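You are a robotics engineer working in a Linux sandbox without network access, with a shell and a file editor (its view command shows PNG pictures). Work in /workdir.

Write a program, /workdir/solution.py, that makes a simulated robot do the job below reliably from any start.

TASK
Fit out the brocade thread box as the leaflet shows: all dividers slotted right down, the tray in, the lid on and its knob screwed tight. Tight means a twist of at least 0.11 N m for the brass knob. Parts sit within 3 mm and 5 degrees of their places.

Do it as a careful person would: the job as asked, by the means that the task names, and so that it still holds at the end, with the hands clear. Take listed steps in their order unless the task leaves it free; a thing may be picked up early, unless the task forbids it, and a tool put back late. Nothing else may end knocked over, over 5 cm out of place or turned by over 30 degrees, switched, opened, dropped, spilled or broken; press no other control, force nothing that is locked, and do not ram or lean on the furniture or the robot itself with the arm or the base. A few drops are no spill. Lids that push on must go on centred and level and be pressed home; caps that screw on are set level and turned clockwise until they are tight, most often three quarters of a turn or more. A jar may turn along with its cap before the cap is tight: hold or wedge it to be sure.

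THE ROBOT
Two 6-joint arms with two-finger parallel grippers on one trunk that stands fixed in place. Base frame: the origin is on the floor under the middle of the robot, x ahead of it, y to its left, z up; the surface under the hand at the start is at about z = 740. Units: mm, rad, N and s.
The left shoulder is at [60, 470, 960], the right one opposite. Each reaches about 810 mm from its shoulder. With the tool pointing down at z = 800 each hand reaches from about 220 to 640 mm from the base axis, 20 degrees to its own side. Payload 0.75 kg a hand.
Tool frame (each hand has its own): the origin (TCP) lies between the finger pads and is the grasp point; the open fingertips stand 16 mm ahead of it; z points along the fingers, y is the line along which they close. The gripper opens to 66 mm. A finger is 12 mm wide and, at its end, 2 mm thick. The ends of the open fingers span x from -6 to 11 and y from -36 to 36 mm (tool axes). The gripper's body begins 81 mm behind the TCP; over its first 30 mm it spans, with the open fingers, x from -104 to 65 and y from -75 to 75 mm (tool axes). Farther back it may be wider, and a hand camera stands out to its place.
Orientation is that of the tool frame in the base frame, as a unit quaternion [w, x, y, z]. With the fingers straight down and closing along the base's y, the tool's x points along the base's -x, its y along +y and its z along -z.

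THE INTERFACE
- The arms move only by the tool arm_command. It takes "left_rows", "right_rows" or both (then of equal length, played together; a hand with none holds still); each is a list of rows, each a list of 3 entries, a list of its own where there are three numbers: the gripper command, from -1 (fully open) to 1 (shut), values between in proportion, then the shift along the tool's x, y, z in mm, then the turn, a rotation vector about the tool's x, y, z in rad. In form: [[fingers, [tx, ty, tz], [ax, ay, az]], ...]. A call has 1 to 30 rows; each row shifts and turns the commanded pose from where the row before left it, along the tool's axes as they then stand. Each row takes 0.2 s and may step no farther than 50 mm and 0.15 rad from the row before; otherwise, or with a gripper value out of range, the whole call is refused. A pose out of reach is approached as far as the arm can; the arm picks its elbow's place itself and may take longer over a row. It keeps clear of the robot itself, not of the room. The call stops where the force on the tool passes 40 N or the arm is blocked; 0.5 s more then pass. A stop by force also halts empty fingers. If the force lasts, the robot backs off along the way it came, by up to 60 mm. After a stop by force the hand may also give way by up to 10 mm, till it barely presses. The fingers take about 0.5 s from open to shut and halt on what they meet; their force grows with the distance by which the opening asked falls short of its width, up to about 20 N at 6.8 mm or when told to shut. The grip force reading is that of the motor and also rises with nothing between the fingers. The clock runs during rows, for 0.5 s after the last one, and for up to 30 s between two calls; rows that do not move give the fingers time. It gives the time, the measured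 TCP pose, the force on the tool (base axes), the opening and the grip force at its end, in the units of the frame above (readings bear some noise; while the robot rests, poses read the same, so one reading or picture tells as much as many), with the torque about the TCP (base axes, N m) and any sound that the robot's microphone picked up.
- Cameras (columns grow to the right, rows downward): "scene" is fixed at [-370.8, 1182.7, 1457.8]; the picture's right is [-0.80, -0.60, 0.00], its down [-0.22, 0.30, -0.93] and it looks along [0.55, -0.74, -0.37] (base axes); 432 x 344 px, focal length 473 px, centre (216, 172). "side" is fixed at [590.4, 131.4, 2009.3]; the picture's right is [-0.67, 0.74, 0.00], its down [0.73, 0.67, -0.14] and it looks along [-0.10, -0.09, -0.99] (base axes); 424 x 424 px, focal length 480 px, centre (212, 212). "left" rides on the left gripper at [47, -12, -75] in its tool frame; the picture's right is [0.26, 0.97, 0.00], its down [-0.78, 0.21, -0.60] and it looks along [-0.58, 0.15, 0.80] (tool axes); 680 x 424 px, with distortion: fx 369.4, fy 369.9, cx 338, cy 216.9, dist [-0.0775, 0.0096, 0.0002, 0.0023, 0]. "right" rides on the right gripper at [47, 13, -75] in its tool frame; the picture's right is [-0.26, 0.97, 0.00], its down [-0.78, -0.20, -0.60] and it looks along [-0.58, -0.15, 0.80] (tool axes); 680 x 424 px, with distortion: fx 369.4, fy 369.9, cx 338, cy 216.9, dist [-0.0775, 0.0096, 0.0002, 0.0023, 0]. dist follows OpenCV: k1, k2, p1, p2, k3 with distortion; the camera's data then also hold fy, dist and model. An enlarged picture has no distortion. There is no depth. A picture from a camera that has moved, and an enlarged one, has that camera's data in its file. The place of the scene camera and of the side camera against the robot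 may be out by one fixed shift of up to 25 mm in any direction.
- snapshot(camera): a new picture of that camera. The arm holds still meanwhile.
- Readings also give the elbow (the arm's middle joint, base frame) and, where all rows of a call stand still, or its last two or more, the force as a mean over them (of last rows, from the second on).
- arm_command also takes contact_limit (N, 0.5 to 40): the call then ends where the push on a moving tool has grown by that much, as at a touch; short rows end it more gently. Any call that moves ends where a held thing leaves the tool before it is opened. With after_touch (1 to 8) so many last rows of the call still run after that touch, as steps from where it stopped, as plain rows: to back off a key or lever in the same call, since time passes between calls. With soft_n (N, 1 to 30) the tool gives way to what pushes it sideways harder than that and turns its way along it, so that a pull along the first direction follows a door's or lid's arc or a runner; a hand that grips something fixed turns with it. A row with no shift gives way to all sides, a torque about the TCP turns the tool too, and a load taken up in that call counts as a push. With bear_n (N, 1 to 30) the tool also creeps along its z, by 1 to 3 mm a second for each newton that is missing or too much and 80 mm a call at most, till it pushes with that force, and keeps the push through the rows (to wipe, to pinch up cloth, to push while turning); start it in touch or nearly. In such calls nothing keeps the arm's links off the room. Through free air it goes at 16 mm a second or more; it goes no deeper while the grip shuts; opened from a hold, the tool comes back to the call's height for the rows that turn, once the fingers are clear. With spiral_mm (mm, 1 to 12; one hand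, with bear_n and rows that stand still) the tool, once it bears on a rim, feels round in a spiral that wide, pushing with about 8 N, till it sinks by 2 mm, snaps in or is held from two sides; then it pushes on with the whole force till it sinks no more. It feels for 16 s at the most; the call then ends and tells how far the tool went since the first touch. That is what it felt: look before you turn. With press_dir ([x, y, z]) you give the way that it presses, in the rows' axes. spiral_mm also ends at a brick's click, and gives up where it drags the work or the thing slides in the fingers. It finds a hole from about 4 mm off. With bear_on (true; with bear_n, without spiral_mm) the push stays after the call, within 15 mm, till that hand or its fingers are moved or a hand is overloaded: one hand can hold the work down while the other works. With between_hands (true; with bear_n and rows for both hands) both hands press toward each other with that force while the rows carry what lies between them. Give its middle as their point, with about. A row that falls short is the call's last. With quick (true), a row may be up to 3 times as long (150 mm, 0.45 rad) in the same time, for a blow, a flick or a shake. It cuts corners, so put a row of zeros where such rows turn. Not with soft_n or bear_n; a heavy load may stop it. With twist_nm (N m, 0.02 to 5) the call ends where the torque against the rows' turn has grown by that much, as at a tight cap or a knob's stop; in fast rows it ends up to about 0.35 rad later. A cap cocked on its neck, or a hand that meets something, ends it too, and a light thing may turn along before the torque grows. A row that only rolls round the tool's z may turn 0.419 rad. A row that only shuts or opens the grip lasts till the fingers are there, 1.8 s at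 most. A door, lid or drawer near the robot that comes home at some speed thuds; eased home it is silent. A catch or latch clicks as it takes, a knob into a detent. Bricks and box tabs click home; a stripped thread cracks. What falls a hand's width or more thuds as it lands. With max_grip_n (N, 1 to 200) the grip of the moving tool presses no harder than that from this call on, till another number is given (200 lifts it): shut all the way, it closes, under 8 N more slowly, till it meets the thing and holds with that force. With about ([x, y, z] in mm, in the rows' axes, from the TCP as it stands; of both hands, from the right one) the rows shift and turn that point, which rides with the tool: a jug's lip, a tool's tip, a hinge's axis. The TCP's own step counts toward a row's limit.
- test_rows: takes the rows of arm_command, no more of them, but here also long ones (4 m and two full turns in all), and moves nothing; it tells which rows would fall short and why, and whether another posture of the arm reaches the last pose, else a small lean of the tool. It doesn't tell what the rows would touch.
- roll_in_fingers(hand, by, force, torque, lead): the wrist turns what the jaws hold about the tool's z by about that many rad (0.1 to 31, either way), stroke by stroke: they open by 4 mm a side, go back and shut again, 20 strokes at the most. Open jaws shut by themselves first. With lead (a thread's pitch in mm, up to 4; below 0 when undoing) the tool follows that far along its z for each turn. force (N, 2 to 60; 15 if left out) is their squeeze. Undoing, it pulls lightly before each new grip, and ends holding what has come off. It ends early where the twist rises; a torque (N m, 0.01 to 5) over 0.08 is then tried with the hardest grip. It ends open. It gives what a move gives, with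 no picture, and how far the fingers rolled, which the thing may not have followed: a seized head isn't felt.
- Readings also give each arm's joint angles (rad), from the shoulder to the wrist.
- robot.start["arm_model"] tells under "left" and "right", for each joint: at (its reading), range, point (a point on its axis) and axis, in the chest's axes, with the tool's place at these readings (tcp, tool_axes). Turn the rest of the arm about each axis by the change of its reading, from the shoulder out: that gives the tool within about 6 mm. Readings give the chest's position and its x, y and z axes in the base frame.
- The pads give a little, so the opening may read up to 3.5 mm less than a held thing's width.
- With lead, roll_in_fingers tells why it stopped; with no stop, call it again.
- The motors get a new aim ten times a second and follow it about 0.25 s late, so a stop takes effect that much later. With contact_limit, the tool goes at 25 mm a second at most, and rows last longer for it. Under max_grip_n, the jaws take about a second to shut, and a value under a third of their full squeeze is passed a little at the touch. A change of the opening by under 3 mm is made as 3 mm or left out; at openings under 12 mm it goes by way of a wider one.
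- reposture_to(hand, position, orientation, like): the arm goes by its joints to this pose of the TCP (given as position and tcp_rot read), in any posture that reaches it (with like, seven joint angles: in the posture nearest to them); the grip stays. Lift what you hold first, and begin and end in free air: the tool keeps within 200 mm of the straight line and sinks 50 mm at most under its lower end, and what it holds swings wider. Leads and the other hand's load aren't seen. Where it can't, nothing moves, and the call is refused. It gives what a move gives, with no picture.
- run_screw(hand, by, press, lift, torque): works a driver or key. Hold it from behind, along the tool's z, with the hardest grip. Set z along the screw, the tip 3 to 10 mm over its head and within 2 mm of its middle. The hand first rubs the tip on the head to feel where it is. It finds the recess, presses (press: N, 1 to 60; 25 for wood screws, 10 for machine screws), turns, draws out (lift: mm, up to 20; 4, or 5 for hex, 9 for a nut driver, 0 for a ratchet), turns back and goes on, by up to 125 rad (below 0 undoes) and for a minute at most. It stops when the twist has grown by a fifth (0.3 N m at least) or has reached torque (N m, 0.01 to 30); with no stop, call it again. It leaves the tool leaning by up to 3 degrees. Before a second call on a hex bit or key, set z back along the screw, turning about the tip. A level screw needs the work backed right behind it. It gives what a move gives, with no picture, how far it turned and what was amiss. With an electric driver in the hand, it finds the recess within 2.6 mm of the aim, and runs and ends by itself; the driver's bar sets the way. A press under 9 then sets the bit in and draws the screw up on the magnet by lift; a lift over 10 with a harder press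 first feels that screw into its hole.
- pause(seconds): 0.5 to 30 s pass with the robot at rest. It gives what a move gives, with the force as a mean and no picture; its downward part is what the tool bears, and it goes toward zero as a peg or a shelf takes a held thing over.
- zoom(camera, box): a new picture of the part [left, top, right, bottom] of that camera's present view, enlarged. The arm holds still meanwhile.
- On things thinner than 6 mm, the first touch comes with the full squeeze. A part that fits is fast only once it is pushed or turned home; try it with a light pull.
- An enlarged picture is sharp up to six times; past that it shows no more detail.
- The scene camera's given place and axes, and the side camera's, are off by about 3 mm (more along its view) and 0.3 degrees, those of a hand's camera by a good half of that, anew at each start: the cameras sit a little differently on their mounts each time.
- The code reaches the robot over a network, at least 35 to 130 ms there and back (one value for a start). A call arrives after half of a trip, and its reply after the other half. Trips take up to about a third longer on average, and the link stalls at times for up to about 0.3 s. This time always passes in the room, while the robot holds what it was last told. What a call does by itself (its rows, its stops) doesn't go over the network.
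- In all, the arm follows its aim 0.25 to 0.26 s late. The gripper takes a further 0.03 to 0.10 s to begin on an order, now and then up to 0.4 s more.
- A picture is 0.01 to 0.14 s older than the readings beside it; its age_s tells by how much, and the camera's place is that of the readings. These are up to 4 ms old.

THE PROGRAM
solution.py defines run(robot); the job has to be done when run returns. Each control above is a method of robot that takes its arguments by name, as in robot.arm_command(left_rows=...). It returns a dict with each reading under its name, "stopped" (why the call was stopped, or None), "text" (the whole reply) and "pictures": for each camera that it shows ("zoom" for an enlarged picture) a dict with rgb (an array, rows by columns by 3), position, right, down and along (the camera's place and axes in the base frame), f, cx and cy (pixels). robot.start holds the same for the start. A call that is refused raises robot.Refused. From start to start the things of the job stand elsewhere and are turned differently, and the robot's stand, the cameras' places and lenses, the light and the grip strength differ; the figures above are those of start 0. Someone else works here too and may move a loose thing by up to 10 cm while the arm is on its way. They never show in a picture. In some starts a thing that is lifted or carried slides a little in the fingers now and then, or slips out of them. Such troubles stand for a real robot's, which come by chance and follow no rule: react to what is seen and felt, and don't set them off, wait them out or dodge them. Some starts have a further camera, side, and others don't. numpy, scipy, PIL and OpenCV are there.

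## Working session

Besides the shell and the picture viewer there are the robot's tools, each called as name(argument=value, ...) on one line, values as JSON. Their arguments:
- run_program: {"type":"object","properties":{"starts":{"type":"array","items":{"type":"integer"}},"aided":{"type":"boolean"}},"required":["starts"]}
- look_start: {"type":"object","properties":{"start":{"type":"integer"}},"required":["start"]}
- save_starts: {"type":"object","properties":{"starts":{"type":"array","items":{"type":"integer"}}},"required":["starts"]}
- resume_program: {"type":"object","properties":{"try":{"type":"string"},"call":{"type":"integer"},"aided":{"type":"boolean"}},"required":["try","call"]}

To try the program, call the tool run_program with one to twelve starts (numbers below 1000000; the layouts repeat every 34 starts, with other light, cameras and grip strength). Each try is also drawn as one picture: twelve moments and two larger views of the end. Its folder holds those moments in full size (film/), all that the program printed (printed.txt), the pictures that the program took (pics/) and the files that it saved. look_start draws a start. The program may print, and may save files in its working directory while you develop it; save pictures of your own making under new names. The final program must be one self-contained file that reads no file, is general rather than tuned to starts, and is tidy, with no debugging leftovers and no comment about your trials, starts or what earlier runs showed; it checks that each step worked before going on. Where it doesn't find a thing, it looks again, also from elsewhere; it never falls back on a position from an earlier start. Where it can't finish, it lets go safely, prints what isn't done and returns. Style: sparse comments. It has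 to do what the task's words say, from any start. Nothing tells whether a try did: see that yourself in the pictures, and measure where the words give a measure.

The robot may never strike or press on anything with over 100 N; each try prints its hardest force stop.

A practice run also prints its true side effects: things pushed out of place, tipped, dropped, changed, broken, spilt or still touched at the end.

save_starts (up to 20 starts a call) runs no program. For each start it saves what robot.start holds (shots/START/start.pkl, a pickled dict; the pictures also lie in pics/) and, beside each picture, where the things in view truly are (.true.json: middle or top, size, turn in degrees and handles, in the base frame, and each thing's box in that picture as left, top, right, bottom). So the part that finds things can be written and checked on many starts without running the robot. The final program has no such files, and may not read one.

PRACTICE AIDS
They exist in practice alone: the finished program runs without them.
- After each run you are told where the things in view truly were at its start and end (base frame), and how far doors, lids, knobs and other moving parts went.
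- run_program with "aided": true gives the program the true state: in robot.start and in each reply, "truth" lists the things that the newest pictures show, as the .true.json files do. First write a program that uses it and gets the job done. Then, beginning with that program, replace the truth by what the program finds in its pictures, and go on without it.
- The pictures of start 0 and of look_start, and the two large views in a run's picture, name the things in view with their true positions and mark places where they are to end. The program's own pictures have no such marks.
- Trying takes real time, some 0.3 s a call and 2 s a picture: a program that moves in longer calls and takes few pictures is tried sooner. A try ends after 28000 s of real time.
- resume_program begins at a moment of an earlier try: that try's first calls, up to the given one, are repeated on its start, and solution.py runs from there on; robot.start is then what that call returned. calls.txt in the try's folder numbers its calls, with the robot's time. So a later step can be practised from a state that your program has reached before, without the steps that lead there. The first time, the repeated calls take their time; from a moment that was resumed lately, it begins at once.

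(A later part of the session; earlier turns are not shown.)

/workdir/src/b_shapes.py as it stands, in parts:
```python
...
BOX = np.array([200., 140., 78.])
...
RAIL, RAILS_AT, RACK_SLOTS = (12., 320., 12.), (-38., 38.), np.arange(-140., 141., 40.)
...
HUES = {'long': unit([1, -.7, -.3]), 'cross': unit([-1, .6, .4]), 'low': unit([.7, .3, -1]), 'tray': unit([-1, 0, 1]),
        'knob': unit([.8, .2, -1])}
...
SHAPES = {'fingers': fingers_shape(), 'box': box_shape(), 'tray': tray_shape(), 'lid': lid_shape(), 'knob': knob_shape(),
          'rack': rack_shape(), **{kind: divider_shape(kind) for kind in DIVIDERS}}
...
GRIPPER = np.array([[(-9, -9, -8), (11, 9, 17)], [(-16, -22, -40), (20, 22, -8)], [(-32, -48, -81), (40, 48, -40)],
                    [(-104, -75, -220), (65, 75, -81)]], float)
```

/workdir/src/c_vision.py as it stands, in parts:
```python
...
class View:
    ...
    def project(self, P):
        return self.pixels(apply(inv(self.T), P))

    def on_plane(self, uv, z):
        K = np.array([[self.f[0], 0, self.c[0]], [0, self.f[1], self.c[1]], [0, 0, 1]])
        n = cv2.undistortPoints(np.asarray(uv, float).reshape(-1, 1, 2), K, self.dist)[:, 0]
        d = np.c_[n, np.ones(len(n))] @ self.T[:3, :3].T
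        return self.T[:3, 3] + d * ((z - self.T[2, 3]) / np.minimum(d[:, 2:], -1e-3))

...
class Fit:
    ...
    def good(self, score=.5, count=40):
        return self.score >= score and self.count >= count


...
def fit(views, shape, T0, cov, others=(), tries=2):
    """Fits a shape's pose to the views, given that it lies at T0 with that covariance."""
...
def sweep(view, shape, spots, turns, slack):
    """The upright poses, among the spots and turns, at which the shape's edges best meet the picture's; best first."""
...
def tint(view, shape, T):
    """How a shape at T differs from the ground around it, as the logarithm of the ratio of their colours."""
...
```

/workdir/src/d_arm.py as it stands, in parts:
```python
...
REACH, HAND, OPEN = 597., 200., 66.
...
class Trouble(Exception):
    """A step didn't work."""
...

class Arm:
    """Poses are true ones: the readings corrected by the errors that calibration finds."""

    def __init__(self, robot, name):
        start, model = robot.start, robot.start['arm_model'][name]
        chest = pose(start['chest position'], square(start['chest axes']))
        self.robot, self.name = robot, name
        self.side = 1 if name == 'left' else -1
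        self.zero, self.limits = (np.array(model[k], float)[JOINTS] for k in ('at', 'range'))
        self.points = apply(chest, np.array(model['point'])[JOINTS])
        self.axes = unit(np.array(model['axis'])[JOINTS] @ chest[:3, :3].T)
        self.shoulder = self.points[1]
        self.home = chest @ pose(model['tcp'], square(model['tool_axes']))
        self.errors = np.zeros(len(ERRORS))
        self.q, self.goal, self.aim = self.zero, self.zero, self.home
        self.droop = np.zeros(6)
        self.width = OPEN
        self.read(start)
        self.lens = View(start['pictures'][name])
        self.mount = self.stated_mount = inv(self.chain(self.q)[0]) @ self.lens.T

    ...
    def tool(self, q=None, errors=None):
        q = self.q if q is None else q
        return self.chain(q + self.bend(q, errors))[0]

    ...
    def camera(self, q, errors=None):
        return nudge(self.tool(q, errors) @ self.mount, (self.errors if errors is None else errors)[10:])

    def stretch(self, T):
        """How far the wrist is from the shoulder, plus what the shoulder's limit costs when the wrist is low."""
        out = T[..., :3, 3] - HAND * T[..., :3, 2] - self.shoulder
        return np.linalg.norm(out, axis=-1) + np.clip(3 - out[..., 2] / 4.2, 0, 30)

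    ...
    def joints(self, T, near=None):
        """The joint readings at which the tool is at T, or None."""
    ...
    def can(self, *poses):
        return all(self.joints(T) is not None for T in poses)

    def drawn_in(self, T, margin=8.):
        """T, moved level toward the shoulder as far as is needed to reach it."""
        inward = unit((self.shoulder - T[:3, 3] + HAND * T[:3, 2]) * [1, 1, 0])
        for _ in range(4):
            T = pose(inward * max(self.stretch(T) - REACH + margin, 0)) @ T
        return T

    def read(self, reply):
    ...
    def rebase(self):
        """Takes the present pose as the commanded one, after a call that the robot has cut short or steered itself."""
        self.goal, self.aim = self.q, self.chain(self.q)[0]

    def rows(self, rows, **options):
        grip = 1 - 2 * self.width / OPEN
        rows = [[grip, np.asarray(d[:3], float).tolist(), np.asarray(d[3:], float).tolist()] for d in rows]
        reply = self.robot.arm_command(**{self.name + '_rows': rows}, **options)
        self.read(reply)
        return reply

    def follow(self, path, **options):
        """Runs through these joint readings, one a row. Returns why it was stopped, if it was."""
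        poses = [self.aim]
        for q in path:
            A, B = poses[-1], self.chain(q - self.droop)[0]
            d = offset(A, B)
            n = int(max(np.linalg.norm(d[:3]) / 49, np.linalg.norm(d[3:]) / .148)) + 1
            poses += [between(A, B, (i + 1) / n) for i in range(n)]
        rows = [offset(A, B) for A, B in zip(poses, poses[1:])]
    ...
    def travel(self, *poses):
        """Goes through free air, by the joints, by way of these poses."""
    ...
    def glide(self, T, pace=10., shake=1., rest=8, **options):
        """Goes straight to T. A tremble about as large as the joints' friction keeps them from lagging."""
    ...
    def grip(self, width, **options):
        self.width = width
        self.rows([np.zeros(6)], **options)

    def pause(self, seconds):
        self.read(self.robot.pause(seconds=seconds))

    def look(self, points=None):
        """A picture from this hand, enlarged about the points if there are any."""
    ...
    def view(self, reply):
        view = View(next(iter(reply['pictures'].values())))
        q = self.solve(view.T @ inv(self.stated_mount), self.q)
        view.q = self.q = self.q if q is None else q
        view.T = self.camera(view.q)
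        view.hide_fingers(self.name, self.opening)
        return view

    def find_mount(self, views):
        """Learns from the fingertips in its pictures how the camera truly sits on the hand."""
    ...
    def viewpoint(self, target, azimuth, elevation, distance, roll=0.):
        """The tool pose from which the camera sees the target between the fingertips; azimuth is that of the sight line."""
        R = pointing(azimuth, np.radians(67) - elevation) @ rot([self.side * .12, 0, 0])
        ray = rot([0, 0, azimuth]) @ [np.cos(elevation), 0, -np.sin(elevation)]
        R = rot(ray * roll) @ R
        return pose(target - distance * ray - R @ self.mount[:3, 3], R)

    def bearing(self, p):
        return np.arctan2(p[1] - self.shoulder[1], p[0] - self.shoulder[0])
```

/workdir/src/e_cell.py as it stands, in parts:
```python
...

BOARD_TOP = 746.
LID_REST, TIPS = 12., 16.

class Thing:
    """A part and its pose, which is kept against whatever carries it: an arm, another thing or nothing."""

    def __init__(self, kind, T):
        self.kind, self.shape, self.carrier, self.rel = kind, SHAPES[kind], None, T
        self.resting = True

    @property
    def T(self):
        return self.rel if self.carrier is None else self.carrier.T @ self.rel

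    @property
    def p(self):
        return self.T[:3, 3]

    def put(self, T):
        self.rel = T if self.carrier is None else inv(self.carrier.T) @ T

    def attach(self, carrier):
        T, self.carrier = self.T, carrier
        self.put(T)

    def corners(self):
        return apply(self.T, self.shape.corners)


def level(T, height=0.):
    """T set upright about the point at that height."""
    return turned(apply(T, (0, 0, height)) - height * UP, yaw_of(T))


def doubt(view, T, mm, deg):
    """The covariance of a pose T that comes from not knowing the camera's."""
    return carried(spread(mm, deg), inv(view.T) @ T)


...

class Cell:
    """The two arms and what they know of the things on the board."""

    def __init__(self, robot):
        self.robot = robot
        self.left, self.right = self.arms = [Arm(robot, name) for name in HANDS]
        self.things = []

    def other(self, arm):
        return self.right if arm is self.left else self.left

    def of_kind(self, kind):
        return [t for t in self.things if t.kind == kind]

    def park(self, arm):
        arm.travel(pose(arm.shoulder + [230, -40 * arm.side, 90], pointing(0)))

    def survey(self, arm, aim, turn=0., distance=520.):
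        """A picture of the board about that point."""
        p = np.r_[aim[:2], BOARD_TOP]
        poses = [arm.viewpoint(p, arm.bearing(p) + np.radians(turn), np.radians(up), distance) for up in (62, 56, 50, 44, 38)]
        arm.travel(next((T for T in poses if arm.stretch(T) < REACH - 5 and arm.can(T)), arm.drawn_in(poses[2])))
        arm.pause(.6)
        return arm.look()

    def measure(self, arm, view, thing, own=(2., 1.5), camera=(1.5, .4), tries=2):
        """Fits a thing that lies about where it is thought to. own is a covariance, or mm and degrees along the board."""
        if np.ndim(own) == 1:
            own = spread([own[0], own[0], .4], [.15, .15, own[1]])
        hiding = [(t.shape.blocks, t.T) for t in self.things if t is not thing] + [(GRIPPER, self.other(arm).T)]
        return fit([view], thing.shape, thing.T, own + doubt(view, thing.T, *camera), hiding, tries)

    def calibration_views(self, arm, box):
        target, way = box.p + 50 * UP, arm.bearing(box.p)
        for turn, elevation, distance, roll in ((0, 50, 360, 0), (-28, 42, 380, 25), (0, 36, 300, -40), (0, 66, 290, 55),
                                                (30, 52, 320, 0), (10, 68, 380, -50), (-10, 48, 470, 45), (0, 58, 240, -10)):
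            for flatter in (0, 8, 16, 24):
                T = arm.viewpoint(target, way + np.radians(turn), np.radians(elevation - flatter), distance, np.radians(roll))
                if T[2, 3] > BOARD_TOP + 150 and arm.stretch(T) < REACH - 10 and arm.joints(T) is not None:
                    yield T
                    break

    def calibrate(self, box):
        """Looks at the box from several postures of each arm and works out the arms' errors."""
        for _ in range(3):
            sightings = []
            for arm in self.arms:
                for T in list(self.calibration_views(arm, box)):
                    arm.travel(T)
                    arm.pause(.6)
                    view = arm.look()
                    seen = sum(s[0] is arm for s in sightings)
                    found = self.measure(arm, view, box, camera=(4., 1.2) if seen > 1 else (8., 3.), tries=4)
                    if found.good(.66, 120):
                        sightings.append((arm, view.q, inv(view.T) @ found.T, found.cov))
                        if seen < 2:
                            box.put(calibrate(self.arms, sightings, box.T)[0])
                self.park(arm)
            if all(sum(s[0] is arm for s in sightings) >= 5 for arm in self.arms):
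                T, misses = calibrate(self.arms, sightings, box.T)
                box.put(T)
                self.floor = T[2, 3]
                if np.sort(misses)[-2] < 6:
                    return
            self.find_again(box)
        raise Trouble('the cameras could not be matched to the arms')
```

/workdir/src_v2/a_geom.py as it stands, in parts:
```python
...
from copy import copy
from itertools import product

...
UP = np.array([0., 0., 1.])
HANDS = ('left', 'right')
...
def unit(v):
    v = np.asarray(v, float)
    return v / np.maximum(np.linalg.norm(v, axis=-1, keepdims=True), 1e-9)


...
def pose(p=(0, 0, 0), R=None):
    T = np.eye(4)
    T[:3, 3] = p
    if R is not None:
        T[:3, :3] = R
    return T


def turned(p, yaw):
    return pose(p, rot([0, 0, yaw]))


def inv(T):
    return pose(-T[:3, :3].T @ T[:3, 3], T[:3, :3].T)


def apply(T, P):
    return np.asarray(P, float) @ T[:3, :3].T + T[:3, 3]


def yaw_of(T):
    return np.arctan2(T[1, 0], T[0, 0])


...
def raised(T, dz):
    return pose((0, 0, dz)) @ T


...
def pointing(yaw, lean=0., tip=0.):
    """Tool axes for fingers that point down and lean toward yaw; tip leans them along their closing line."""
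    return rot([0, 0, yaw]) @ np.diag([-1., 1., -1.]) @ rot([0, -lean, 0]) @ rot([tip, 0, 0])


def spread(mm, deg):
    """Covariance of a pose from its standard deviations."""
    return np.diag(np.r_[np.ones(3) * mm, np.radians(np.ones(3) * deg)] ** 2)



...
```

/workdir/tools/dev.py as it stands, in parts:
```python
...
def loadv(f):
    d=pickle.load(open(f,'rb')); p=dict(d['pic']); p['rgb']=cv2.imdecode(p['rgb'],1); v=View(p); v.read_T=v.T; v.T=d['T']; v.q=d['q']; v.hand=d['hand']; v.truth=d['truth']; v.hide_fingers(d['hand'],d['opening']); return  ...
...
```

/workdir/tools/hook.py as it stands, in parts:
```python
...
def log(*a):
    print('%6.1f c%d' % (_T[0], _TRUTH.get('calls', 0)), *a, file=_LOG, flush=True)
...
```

```bash
cd /workdir; cp -r src src_v3; python3 - <<'EOF'
p='src/e_cell.py'; s=open(p).read()
a=s.index("BOARD_TOP = 746."); b=s.index("class Thing:")
s=s[:a]+'''BOARD_TOP, BOARD_HEIGHT, LID_REST, TIPS = 746., 6., 12., 16.
# The board's outline in the frame of its rack, whose x points toward the box.
BOARD = np.array([(-140., -190.), (660., 190.)])
OVERVIEWS = {'right': ((520, -20), (380, -140), (470, -320)), 'left': ((520, 20), (360, 140), (500, 300))}
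# For each part that is searched for: the steps in mm and degrees, the slack in pixels, and the least score, count and tint.
SEARCH = {'box': (10, 6, 7, .7, 170, -9), 'tray': (10, 6, 7, .42, 130, .2), 'lid': (10, 6, 7, .58, 70, 1.4),
          'knob': (4, 180, 3, .55, 18, -9), 'long': (6, 4, 5, .66, 120, .12)}
COUNTS = {'long': 2, 'cross': 3, 'low': 3}


'''+s[b:]
s=s.replace('''    def __init__(self, kind, T):
        self.kind, self.shape, self.carrier, self.rel = kind, SHAPES[kind], None, T
        self.resting = True
''','''    def __init__(self, kind, T=np.eye(4), carrier=None):
        self.kind, self.shape, self.carrier = kind, SHAPES[kind], carrier
        self.resting, self.done = True, False
        self.put(T)
''')
s=s.replace('''def level(T''','''def gap(a, b, shifts=np.zeros(3)):
    """The distance between two things' footprints, with the first moved by each of the shifts."""
    axes = np.vstack([level(t.T)[:3, :2].T for t in (a, b)])
    A, B, moved = a.corners() @ axes.T, b.corners() @ axes.T, shifts @ axes.T
    return np.maximum(A.min(0) + moved - B.max(0), B.min(0) - A.max(0) - moved).max(-1)


def grid(lo, hi, step, z=0.):
    return np.array(list(product(np.arange(lo[0], hi[0], step), np.arange(lo[1], hi[1], step), [z])), float)


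def level(T''')
a=s.index("class Cell:")
s=s[:a]+'''class Cell:
    """The two arms and what they know of the things on the board."""

    def __init__(self, robot):
        self.robot = robot
        self.left, self.right = self.arms = [Arm(robot, name) for name in HANDS]
        self.things, self.rack, self.floor = [], None, BOARD_TOP
        self.box, self.tray, self.lid, self.knob = (Thing(kind) for kind in ('box', 'tray', 'lid', 'knob'))
        self.calibrated = False

    def other(self, arm):
        return self.right if arm is self.left else self.left

    def of_kind(self, kind):
        return [t for t in self.things if t.kind == kind]

    def inside(self, P):
        """How far within the board's outline the points are."""
        P = apply(inv(self.rack.T), P)[..., :2]
        return np.minimum(P - BOARD[0], BOARD[1] - P).min(-1)

    def ground(self, thing):
        return self.floor + (LID_REST if thing is self.lid and thing.on_rest else 0 if self.inside(thing.p) > -3 else -BOARD_HEIGHT)

    def rise(self, arm, z=BOARD_TOP + BOX[2] + 80):
        T = arm.tool(arm.goal)
        if T[2, 3] < z - 1:
            arm.glide(arm.drawn_in(raised(T, z - T[2, 3])), 25, 0, 0)

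    def park(self, *arms):
        for arm in arms:
            T = pose(arm.shoulder + [230, -40 * arm.side, 90], pointing(0))
            if np.linalg.norm(arm.T[:3, 3] - T[:3, 3]) > 30:
                self.rise(arm)
                arm.travel(T)

    def survey(self, arm, aim, turn=0., distance=520.):
        """A picture of the board about that point."""
        self.park(self.other(arm))
        self.rise(arm)
        p = np.r_[aim[:2], BOARD_TOP]
        poses = [arm.viewpoint(p, arm.bearing(p) + np.radians(turn), np.radians(up), distance) for up in (62, 56, 50, 44, 38)]
        arm.travel(next((T for T in poses if arm.stretch(T) < REACH - 5 and arm.can(T)), arm.drawn_in(poses[2])))
        arm.pause(.6)
        return arm.look()

    def measure(self, view, thing, own=(2., 1.5), camera=(1.5, .4), tries=2, T=None):
        """Fits a thing that lies about at T. own is a covariance, or mm and degrees along the board."""
        T = thing.T if T is None else T
        if np.ndim(own) == 1:
            own = spread([own[0], own[0], .4], [.15, .15, own[1]])
        hiding = [(t.shape.blocks, t.T) for t in self.things if t is not thing] + [(GRIPPER, view.other)]
        return fit([view], thing.shape, T, own + doubt(view, T, *camera), hiding, tries)

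    def spot(self, view, thing, near=None):
        """The pose at which a view best shows a thing standing on the board, or None."""
        step, turn, slack, score, count, tinted = SEARCH[thing.kind]
        spots = grid((200, -600), (820, 560), step, self.floor + (LID_REST / 1.5 if thing is self.lid else 0))
        if near is not None:
            spots = spots[np.linalg.norm((spots - near)[:, :2], axis=1) < 70]
        if self.rack:
            spots = spots[(self.inside(spots) > -70) & (apply(inv(self.rack.T), spots)[:, 1] < BOARD[1, 1] + 10)]
        best = Fit(None, None)
        for T in islice(sweep(view, thing.shape, spots, np.radians(np.arange(0, 180, turn)), slack), 8):
            found = self.measure(view, thing, (.6 * step, min(.6 * turn, 4)), (3., .8) if self.calibrated else (6., 2.), T=T)
            if found.good(score, count) and found.score * found.count > best.score * best.count:
                if thing.shape.hue is None or tint(view, thing.shape, found.T) @ thing.shape.hue > tinted:
                    best = found
        return best.T

    def searching(self, thing, views):
        """Pictures in which to look for a thing: those at hand, where it last was, and then all over."""
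        yield from views
        for turn in (0, 25, -25):
            if thing in self.things:
                yield self.survey(self.left if thing.p[1] > 0 else self.right, thing.p, turn)
            for arm in self.arms[::1 if thing.kind == 'long' else -1]:
                for aim in OVERVIEWS[arm.name]:
                    yield self.survey(arm, aim, turn)

    def find(self, thing, views=()):
        """Finds a thing that stands on the board; a second look, aimed at it, has to bear it out."""
        for view in self.searching(thing, views):
            T = self.spot(view, thing)
            if T is not None:
                view = self.survey(self.left if T[1, 3] > 0 else self.right, T[:3, 3], 0, 300 if thing is self.knob else 450)
                T = self.spot(view, thing, T[:3, 3])
            if T is not None:
                thing.put(level(T))
                if thing not in self.things:
                    self.things.append(thing)
                return
        raise Trouble(f'the {thing.kind} was not found')

    def cards_beside(self, view, T):
        """The dividers that a view shows in a row with one that stands at T, by their slots' numbers."""
        cards = {}
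        for slot in sorted(range(-7, 8), key=abs):
            near = min(cards, key=lambda s: abs(s - slot), default=0)
            U = (level(cards[near][2]) if cards else T) @ pose((0, 40 * (slot - near), 0))
            for kind in COUNTS:
                found = self.measure(view, Thing(kind), (1.5, .5), (1., .3), T=U)
                worth = found.score + .5 * min(tint(view, SHAPES[kind], found.T) @ HUES[kind], .3)
                if found.good(.5, 40) and worth > cards.get(slot, (.65,))[0]:
                    cards[slot] = worth, kind, found.T
        return cards

    def find_rack(self, views=()):
        """Finds the dividers, and from their row the rack and the board."""
        first = Thing('long')
        for turn in (15, 35, -10, 55):
            self.find(first, views)
            self.things.remove(first)
            views, aim = (), first.p + 90 * unit((self.left.shoulder - first.p) * [1, 0, 0])
            view = self.survey(self.left if first.p[1] > self.box.p[1] else self.right, aim, -turn, 470)
            cards = self.cards_beside(view, self.measure(view, first, (4., 1.5)).T)
            row = max((range(s, s + len(RACK_SLOTS)) for s in range(-7, 1)), key=lambda r: sum(cards.get(s, (0,))[0] for s in r))
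            cards = [cards[s] for s in row if s in cards]
            log('cards', [(round(w, 2), k) for w, k, _ in cards])  #dev
            if all(sum(c[1] == kind for c in cards) == n for kind, n in COUNTS.items()):
                places = np.array([T[:3, 3] for _, _, T in cards])
                middle, along = np.r_[places.mean(0)[:2], self.floor], RACK_SLOTS @ places
                T = turned(middle, np.arctan2(-along[0], along[1]))
                self.rack = Thing('rack', T if apply(inv(T), self.box.p)[0] > 0 else T @ turned((0, 0, 0), np.pi))
                self.things += [self.rack] + [Thing(kind, level(T), self.rack) for _, kind, T in cards]
                return
        raise Trouble('the dividers were not all found')

    def calibration_views(self, arm, box):
        target, way = box.p + 50 * UP, arm.bearing(box.p)
        for turn, elevation, distance, roll in ((0, 50, 360, 0), (-28, 42, 380, 25), (0, 36, 300, -40), (0, 66, 290, 55),
                                                (30, 52, 320, 0), (10, 68, 380, -50), (-10, 48, 470, 45), (0, 58, 240, -10)):
            for flatter in (0, 8, 16, 24):
                T = arm.viewpoint(target, way + np.radians(turn), np.radians(elevation - flatter), distance, np.radians(roll))
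                if T[2, 3] > BOARD_TOP + 150 and arm.stretch(T) < REACH - 10 and arm.joints(T) is not None:
                    yield T
                    break

    def calibrate(self):
        """Looks at the box from several postures of each arm and works out the arms' errors."""
        box = self.box
        for _ in range(3):
            sightings = []
            for arm in self.arms:
                self.park(self.other(arm))
                for T in list(self.calibration_views(arm, box)):
                    arm.travel(T)
                    arm.pause(.6)
                    view = arm.look()
                    seen = sum(s[0] is arm for s in sightings)
                    found = self.measure(view, box, camera=(4., 1.2) if seen > 1 else (8., 3.), tries=4)
                    if found.good(.66, 120):
                        sightings.append((arm, view.q, inv(view.T) @ found.T, found.cov))
                        if seen < 2:
                            box.put(calibrate(self.arms, sightings, box.T)[0])
            if all(sum(s[0] is arm for s in sightings) >= 5 for arm in self.arms):
                T, misses = calibrate(self.arms, sightings, box.T)
                box.put(T)
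                if np.sort(misses)[-2] < 6:
                    self.floor, self.calibrated = T[2, 3], True
                    return
            self.find(box)
        raise Trouble('the cameras could not be matched to the arms')

    def look_around(self):
        views = {}
        for arm in self.arms:
            views[arm] = [self.survey(arm, aim) for aim in OVERVIEWS[arm.name][::-arm.side]]
            arm.find_mount(views[arm])
        for arm, view in product(self.arms, range(3)):
            views[arm][view].T = arm.camera(views[arm][view].q)
        self.find(self.box, views[self.right] + views[self.left])
        self.calibrate()
        for arm, view in product(self.arms, range(3)):
            views[arm][view].T = arm.camera(views[arm][view].q)
        self.find_rack(views[self.left] + views[self.right])
        for thing in (self.tray, self.lid, self.knob):
            self.find(thing, views[self.right][::-1] + views[self.left])
        for thing in (self.box, self.tray, self.lid, self.knob):
            thing.attach(self.rack)
'''
open(p,'w').write(s)
EOF
```

```text
(no output)
```

```bash
cd /workdir; python3 - <<'EOF'
p='src/e_cell.py'; s=open(p).read()
s=s.replace('''        self.calibrated = False
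''','''        self.calibrated, self.rest = False, None
        self.left.mate, self.right.mate = self.right, self.left
''')
s=s.replace('''    def other(self, arm):
        return self.right if arm is self.left else self.left

''','''    def nearer(self, p):
        return self.left if p[1] > 0 else self.right

''')
s=s.replace("self.other(arm)","arm.mate")
a=s.index("    def ground(self"); b=s.index("    def rise(self")
s=s[:a]+'''    def grounded(self, view, thing, T):
        """The pose T of a standing thing, moved along the sight line to the height of what it stands on."""
        z, top = self.floor, thing.shape.corners[-1, 2]
        if thing is self.lid and (self.rest is None or np.linalg.norm(T[:2, 3] - self.rest.p[:2]) < 50):
            z += LID_REST
        elif self.rack and self.inside(T[:3, 3]) < -8:
            z -= BOARD_HEIGHT
        return turned(view.on_plane(view.project(apply(T, top * UP)), z + top)[0] - top * UP, yaw_of(T))

'''+s[b:]
s=s.replace("(LID_REST / 1.5 if thing","(LID_REST if thing")
s=s.replace("self.survey(self.left if thing.p[1] > 0 else self.right, thing.p, turn)","self.survey(self.nearer(thing.p), thing.p, turn)")
s=s.replace("self.survey(self.left if T[1, 3] > 0 else self.right, T[:3, 3], 0, 300 if thing is self.knob else 450)","self.survey(self.nearer(T[:3, 3]), T[:3, 3], 0, 300 if thing is self.knob else 450)")
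s=s.replace('''                thing.put(level(T))
                if thing not in self.things:
                    self.things.append(thing)
                return
''','''                thing.put(self.grounded(view, thing, T))
                if thing not in self.things:
                    self.things.append(thing)
                return view
''')
a=s.index("        for turn in (15, 35, -10, 55):"); b=s.index("            row = max(")
s=s[:a]+'''        view = self.find(first, views)
        self.things.remove(first)
        for turn in (0, -20, 20, -40, None):
            cards = self.cards_beside(view, self.measure(view, first, (4., 1.5)).T)
'''+s[b:]
s=s.replace('''                self.things += [self.rack] + [Thing(kind, level(T), self.rack) for _, kind, T in cards]
                return
''','''                self.things += [self.rack] + [Thing(kind, level(T), self.rack) for _, kind, T in cards]
                return
            if turn is not None:
                aim = max([first.p] + [T[:3, 3] for _, _, T in cards], key=lambda p: p[0]) - (185, 0, 0)
                view = self.survey(self.nearer(aim), aim, turn, 480)
''')
s=s.replace('''            self.find(thing, views[self.right][::-1] + views[self.left])
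        for thing in (self.box, self.tray, self.lid, self.knob):
            thing.attach(self.rack)
''','''            self.find(thing, views[self.right][::-1] + views[self.left])
        for thing in (self.box, self.tray, self.lid, self.knob):
            thing.attach(self.rack)
        self.rest = copy(self.lid)
''')
s=s.replace('''            views[arm] = [self.survey(arm, aim) for aim in OVERVIEWS[arm.name][::-arm.side]]
            arm.find_mount(views[arm])
        for arm, view in product(self.arms, range(3)):
            views[arm][view].T = arm.camera(views[arm][view].q)
        self.find(self.box, views[self.right] + views[self.left])
        self.calibrate()
        for arm, view in product(self.arms, range(3)):
            views[arm][view].T = arm.camera(views[arm][view].q)
        self.find_rack(views[self.left] + views[self.right])
        for thing in (self.tray, self.lid, self.knob):
            self.find(thing, views[self.right][::-1] + views[self.left])
''','''            views[arm] = [self.survey(arm, aim) for aim in OVERVIEWS[arm.name][::-1]]
            arm.find_mount(views[arm])
        self.find(self.box, views[self.right][::-1] + views[self.left][::-1])
        self.calibrate()
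        for arm in self.arms:
            for view in views[arm]:
                view.T = arm.camera(view.q)
        self.find_rack(views[self.left] + views[self.right])
        for thing in (self.tray, self.lid, self.knob):
            self.find(thing, views[self.right] + views[self.left])
''')
open(p,'w').write(s)
p='src/d_arm.py'; s=open(p).read()
s=s.replace('''        view.T = self.camera(view.q)
''','''        view.T, view.other = self.camera(view.q), self.mate.T
''')
s=s.replace('''        self.width = OPEN
        self.read(start)''','''        self.width, self.load, self.mate = OPEN, None, None
        self.read(start)''')
s=s.replace('''        self.read(reply)
        return reply

    def follow''','''        self.read(reply)
        if self.load and not self.holds(self.load):
            self.load = None
            self.rebase()
            raise Slipped(f'a part slipped out of the {self.name} hand')
        return reply

    def holds(self, width):
        return -min(.65 * width, 3.6) < self.opening - width < 2

    def follow''')
s=s.replace('''class Arm:''','''class Slipped(Lost):
    """A part has left the fingers."""


class Arm:''')
s=s.replace('''        self.width = width
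        self.rows([np.zeros(6)], **options)''','''        self.width, self.load = width, None
        self.rows([np.zeros(6)], **options)''')
open(p,'w').write(s)
p='src/a_geom.py'; s=open(p).read()
s=s.replace("from itertools import product","from itertools import islice, product")
open(p,'w').write(s)
EOF
cat > /tmp/s2.py <<'EOF'
exec(open('/workdir/tools/dev.py').read())
def log(*a): print(*a)
for d in sorted(glob.glob('/workdir/runs/032*')):
    v=loadv(d+'/v006.pkl'); v.other=pose((0,0,3000))
    c=Cell.__new__(Cell); c.things=[]; c.rack=None; c.floor=746.; c.calibrated=False; c.lid=None
    T=c.spot(v,Thing('long'))
    t0=time.time()
    cards=c.cards_beside(v,T)
    print(d[-2:],'%.1f'%(time.time()-t0),[(s,round(w,2),k) for s,(w,k,_) in sorted(cards.items())])
EOF
python3 /tmp/s2.py
```

```text
Traceback (most recent call last):
  File "/tmp/s2.py", line 6, in <module>
    T=c.spot(v,Thing('long'))
  File "/workdir/src/e_cell.py", line 145, in spot
    spots = grid((200, -600), (820, 560), step, self.floor + (LID_REST if thing is self.lid else 0))
TypeError: grid() takes 2 positional arguments but 4 were given
```

```bash
cd /workdir && wc -l src/*.py tools/*.py && cat src/a_geom.py src/b_shapes.py
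```

```text
  103 src/a_geom.py
  184 src/b_shapes.py
  259 src/c_vision.py
  274 src/d_arm.py
  268 src/e_cell.py
  349 src/f_job.py
   49 tools/dev.py
   87 tools/hook.py
   13 tools/lay.py
   12 tools/mont.py
 1598 total
"""Fits out the brocade thread box: dividers, tray, lid and knob, in the leaflet's order."""
from copy import copy
from itertools import islice, product

import cv2
import numpy as np
from scipy.optimize import least_squares
from scipy.spatial.transform import Rotation

UP = np.array([0., 0., 1.])
HANDS = ('left', 'right')


# ---------------------------------------------------------------- geometry

def unit(v):
    v = np.asarray(v, float)
    return v / np.maximum(np.linalg.norm(v, axis=-1, keepdims=True), 1e-9)


def wrap(angle, period=2 * np.pi):
    return (angle + period / 2) % period - period / 2


def rot(v):
    return cv2.Rodrigues(np.asarray(v, float))[0]


def rotvec(R):
    return Rotation.from_matrix(R).as_rotvec()


def square(axes):
    """The rotation whose columns are nearest to these three axes."""
    u, _, v = np.linalg.svd(np.array(axes, float).T)
    return u @ v


def pose(p=(0, 0, 0), R=None):
    T = np.eye(4)
    T[:3, 3] = p
    if R is not None:
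        T[:3, :3] = R
    return T


def turned(p, yaw):
    return pose(p, rot([0, 0, yaw]))


def inv(T):
    return pose(-T[:3, :3].T @ T[:3, 3], T[:3, :3].T)


def apply(T, P):
    return np.asarray(P, float) @ T[:3, :3].T + T[:3, 3]


def yaw_of(T):
    return np.arctan2(T[1, 0], T[0, 0])


def tilt_of(T):
    return np.degrees(np.arccos(np.clip(T[2, 2], -1, 1)))


def nudge(T, d):
    """T shifted by d[:3] and turned by d[3:], both in its own axes."""
    return T @ pose(d[:3], rot(d[3:]))


def offset(A, B):
    """The d for which nudge(A, d) is B."""
    D = inv(A) @ B
    return np.r_[D[:3, 3], rotvec(D[:3, :3])]


def raised(T, dz):
    return pose((0, 0, dz)) @ T


def between(A, B, s):
    R = A[:3, :3]
    return pose(A[:3, 3] + s * (B[:3, 3] - A[:3, 3]), R @ rot(s * rotvec(R.T @ B[:3, :3])))


def pointing(yaw, lean=0., tip=0.):
    """Tool axes for fingers that point down and lean toward yaw; tip leans them along their closing line."""
    return rot([0, 0, yaw]) @ np.diag([-1., 1., -1.]) @ rot([0, -lean, 0]) @ rot([tip, 0, 0])


def spread(mm, deg):
    """Covariance of a pose from its standard deviations."""
    return np.diag(np.r_[np.ones(3) * mm, np.radians(np.ones(3) * deg)] ** 2)



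def carried(cov, M):
    """The covariance of T @ M, given that of T."""
    A = np.zeros((6, 6))
    A[:3, :3] = A[3:, 3:] = M[:3, :3].T
    A[:3, 3:] = M[:3, :3].T @ np.cross(np.eye(3), M[:3, 3]).T
    return A @ cov @ A.T

# ---------------------------------------------------------------- the parts

BOX = np.array([200., 140., 78.])
WALL, FLOOR, LEDGE, LINER = 5., 4., 44., 5.
TRAY = np.array([188., 128., 26.])
TRAY_WALL, TRAY_FLOOR, SPINE_TOP = 3., 3., 25.
CARD, SLOT, MOUTH, CORNER = 3., 3.8, 2.5, 4.
LID, PLUG, STUD = np.array([206., 146., 10.]), 6., 10.
KNOB, NECK = (26., 18.), 6.
RAIL, RAILS_AT, RACK_SLOTS = (12., 320., 12.), (-38., 38.), np.arange(-140., 141., 40.)
LONG_AT, CROSS_AT = (-21.5, 21.5), (-47., 0., 47.)
BRIGHT = unit([1, 1, 1])
HUES = {'long': unit([1, -.7, -.3]), 'cross': unit([-1, .6, .4]), 'low': unit([.7, .3, -1]), 'tray': unit([-1, 0, 1]),
        'knob': unit([.8, .2, -1])}


class Shape:
    """Edges of a part as points, each with the two faces that meet there, and the blocks that hide them."""

    def __init__(self, hue=None, creases=.5, dark=False):
        self.hue, self.creases, self.dark, self.rows, self.blocks = hue, creases, dark, [], []

    def edge(self, a, b, n1, n2, convex=True, key=None, step=4., weight=1., tinted=True):
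        a, b, n1, n2 = (np.array(v, float) for v in (a, b, n1, n2))
        t = unit(b - a)
        into = unit(np.cross(n1, t))
        into *= np.sign(into @ n2) * (-1 if convex else 1)
        n = max(1, int(np.linalg.norm(b - a) / step + .47))
        key = np.zeros(3) if key is None else key
        hue = self.hue if tinted and self.hue is not None else np.zeros(3)
        for s in (np.arange(n) + .5) / n:
            self.rows.append(np.r_[a + s * (b - a), t, n1, n2, into, key, hue, weight])

    def ring(self, hx, hy, z, n1, outward, **more):
        for sx, sy in ((1, 0), (-1, 0), (0, 1), (0, -1)):
            c, d = np.array([sx * hx, sy * hy, z]), np.array([abs(sy) * hx, abs(sx) * hy, 0])
            self.edge(c - d, c + d, n1, (sx * outward, sy * outward, 0), **more)

    def posts(self, hx, hy, z0, z1, convex=True, **more):
        s = 1 if convex else -1
        for sx in (-1, 1):
            for sy in (-1, 1):
                self.edge((sx * hx, sy * hy, z0), (sx * hx, sy * hy, z1), (s * sx, 0, 0), (0, s * sy, 0), convex, **more)

    def drum(self, r, z0, z1, weight=1., sides=24):
        ring = [rot([0, 0, 2 * np.pi * i / sides])[:, 0] for i in range(sides)]
        for a, b, c in zip(ring, ring[1:] + ring[:1], ring[2:] + ring[:2]):
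            self.edge(r * a + z1 * UP, r * b + z1 * UP, UP, unit(a + b), weight=weight)
            self.edge(r * a + z0 * UP, r * b + z0 * UP, -UP, unit(a + b), weight=weight / 2)
            self.edge(r * b + z0 * UP, r * b + z1 * UP, unit(a + b), unit(b + c), step=2., weight=weight)
        self.block((-.7 * r, -.7 * r, z0), (.7 * r, .7 * r, z1))

    def block(self, lo, hi):
        self.blocks.append(np.sort([lo, hi], axis=0))

    def shell(self, size, wall, floor):
        hx, hy, h = size[0] / 2, size[1] / 2, size[2]
        self.block((-hx, -hy, 0), (hx, hy, floor))
        for s in (-1, 1):
            self.block((s * hx, -hy, 0), (s * (hx - wall), hy, h))
            self.block((-hx, s * hy, 0), (hx, s * (hy - wall), h))

    def card(self, length, z0, z1, slots, depth, corner):
        """An upright card along x; slots are cut from above if depth > 0, else from below."""
        h = length / 2

        def side(z, d):
            line = [(-h + corner, z)]
            for x in slots if d else ():
                m = np.sign(d) * MOUTH
                line += [(x - SLOT / 2 - MOUTH, z), (x - SLOT / 2, z - m), (x - SLOT / 2, z - d),
                         (x + SLOT / 2, z - d), (x + SLOT / 2, z - m), (x + SLOT / 2 + MOUTH, z)]
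            return line + [(h - corner, z)]
        loop = (side(z0, min(depth, 0)) + [(h, z0 + corner), (h, z1 - corner)]
                + side(z1, max(depth, 0))[::-1] + [(-h, z1 - corner), (-h, z0 + corner)])
        for (xa, za), (xb, zb) in zip(loop, loop[1:] + loop[:1]):
            if np.hypot(xb - xa, zb - za) < 4.5:
                continue
            n = unit([zb - za, 0, xa - xb])
            for s in (-1, 1):
                y = s * CARD / 2
                self.edge((xa, y, za), (xb, y, zb), n, (0, s, 0), key=BRIGHT if n[2] > .9 else None,
                          step=4. if abs(n[2]) > .9 else 2.5)
        self.block((-h, -CARD / 2, z0), (h, CARD / 2, z1))

    def done(self):
        r = np.array(self.rows)
        self.points, self.tangents, self.n1, self.n2, self.into, self.keys, self.hues = np.split(r[:, :21], 7, axis=1)
        self.weights = r[:, 21]
        self.blocks = np.array(self.blocks, float)
        lo, hi = self.points.min(0), self.points.max(0)
        self.corners = np.array([(x, y, z) for x in (lo[0], hi[0]) for y in (lo[1], hi[1]) for z in (lo[2], hi[2])])
        return self


def box_shape():
    s = Shape()
    hx, hy, h = BOX[0] / 2, BOX[1] / 2, BOX[2]
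    ix, iy = hx - WALL, hy - WALL
    s.ring(hx, hy, h, UP, 1, key=BRIGHT, step=5.)
    s.ring(ix, iy, h, UP, -1, key=BRIGHT, step=5.)
    s.ring(hx, hy, 0, -UP, 1, step=10., weight=.5)
    s.posts(hx, hy, 0, h, step=8.)
    s.shell(BOX, WALL, FLOOR)
    for e in (-1, 1):
        x = e * (ix - LINER)
        cuts = (-iy - SLOT / 2,) + LONG_AT + (iy + SLOT / 2,)
        for a, b in zip(cuts, cuts[1:]):
            s.edge((x, a + 5, LEDGE), (x, b - 5, LEDGE), UP, (-e, 0, 0), key=BRIGHT, step=6.)
            s.edge((e * ix, a + 5, LEDGE), (e * ix, b - 5, LEDGE), UP, (-e, 0, 0), False, key=BRIGHT, step=6.)
            s.block((x, a + SLOT / 2, 0), (e * ix, b - SLOT / 2, LEDGE))
        for y in LONG_AT:
            for d in (-1, 1):
                s.edge((x, y + d * SLOT / 2, FLOOR + 6), (x, y + d * SLOT / 2, LEDGE - 4), (-e, 0, 0), (0, -d, 0), step=5.)
    return s.done()


def tray_shape():
    s = Shape(HUES['tray'])
    hx, hy, h = TRAY[0] / 2, TRAY[1] / 2, TRAY[2]
    s.ring(hx, hy, h, UP, 1, key=BRIGHT, step=5.)
    s.ring(hx - TRAY_WALL, hy - TRAY_WALL, h, UP, -1, key=BRIGHT, step=5.)
    s.ring(hx - TRAY_WALL, hy - TRAY_WALL, TRAY_FLOOR, UP, -1, convex=False, key=BRIGHT, step=8., weight=.7)
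    s.ring(hx, hy, 0, -UP, 1, step=8., weight=.7, tinted=False)
    s.posts(hx, hy, 0, h, tinted=False)
    s.shell(TRAY, TRAY_WALL, TRAY_FLOOR)
    s.card(TRAY[0] - 2 * TRAY_WALL, TRAY_FLOOR, SPINE_TOP, CROSS_AT, 11., CORNER)
    return s.done()


def lid_shape():
    s = Shape(-BRIGHT, creases=0., dark=True)
    hx, hy = LID[:2] / 2 - .2
    s.ring(hx, hy, LID[2], UP, 1, step=5.)
    s.ring(hx, hy, PLUG, -UP, 1, step=5., weight=.3)
    s.block((-hx, -hy, PLUG), (hx, hy, LID[2]))
    return s.done()


def knob_shape():
    s = Shape(HUES['knob'], creases=0.)
    s.drum(KNOB[0] / 2 - .3, NECK, KNOB[1] - 1.7)
    return s.done()


def rack_shape():
    s = Shape(-BRIGHT)
    ends = np.r_[-RAIL[1] / 2, np.repeat(RACK_SLOTS, 2) + np.tile([-2, 2], len(RACK_SLOTS)), RAIL[1] / 2]
    w, h = RAIL[0] / 2, RAIL[2]
    for x, (a, b) in product(RAILS_AT, ends.reshape(-1, 2)):
        for e, y in ((-1, a), (1, b)):
            s.edge((x + e * w, a, h), (x + e * w, b, h), UP, (e, 0, 0), key=BRIGHT, step=7.)
            s.edge((x + e * w, a, 0), (x + e * w, b, 0), -UP, (e, 0, 0), step=12., weight=.4)
            if abs(y) == RAIL[1] / 2:
                s.edge((x - w, y, h), (x + w, y, h), UP, (0, e, 0), key=BRIGHT, step=2.)
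        s.block((x - w, a, 0), (x + w, b, h))
    return s.done()


def fingers_shape():
    """The outline of the open fingertips as their own hand's camera sees it, in the tool's frame."""
    s = Shape(-BRIGHT)
    for e in (-1, 1):
        s.edge((8, 33 * e, 15.85), (0, 33 * e, 15.9), (0, -e, 0), UP, step=.7)
        s.edge((8.65, 35 * e, 14), (15.45, 50 * e, -20), (1, 0, .3), (-.5, e, .5), step=2.4)
    s.block((-6, -36, 0), (-5, -35, 1))
    return s.done()


def divider_shape(kind):
    s = Shape(HUES[kind])
    length, height, slots, depth = DIVIDERS[kind]
    s.card(length, 0., height, slots, depth, CORNER)
    return s.done()


DIVIDERS = {'long': (189., 40., CROSS_AT, 20.), 'cross': (129., 40., LONG_AT, -20.), 'low': (121., 22., (0.,), -11.)}
SHAPES = {'fingers': fingers_shape(), 'box': box_shape(), 'tray': tray_shape(), 'lid': lid_shape(), 'knob': knob_shape(),
          'rack': rack_shape(), **{kind: divider_shape(kind) for kind in DIVIDERS}}

# The solid parts of a hand that holds something thin, in the tool's frame.
GRIPPER = np.array([[(-9, -9, -8), (11, 9, 17)], [(-16, -22, -40), (20, 22, -8)], [(-32, -48, -81), (40, 48, -40)],
                    [(-104, -75, -220), (65, 75, -81)]], float)
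```

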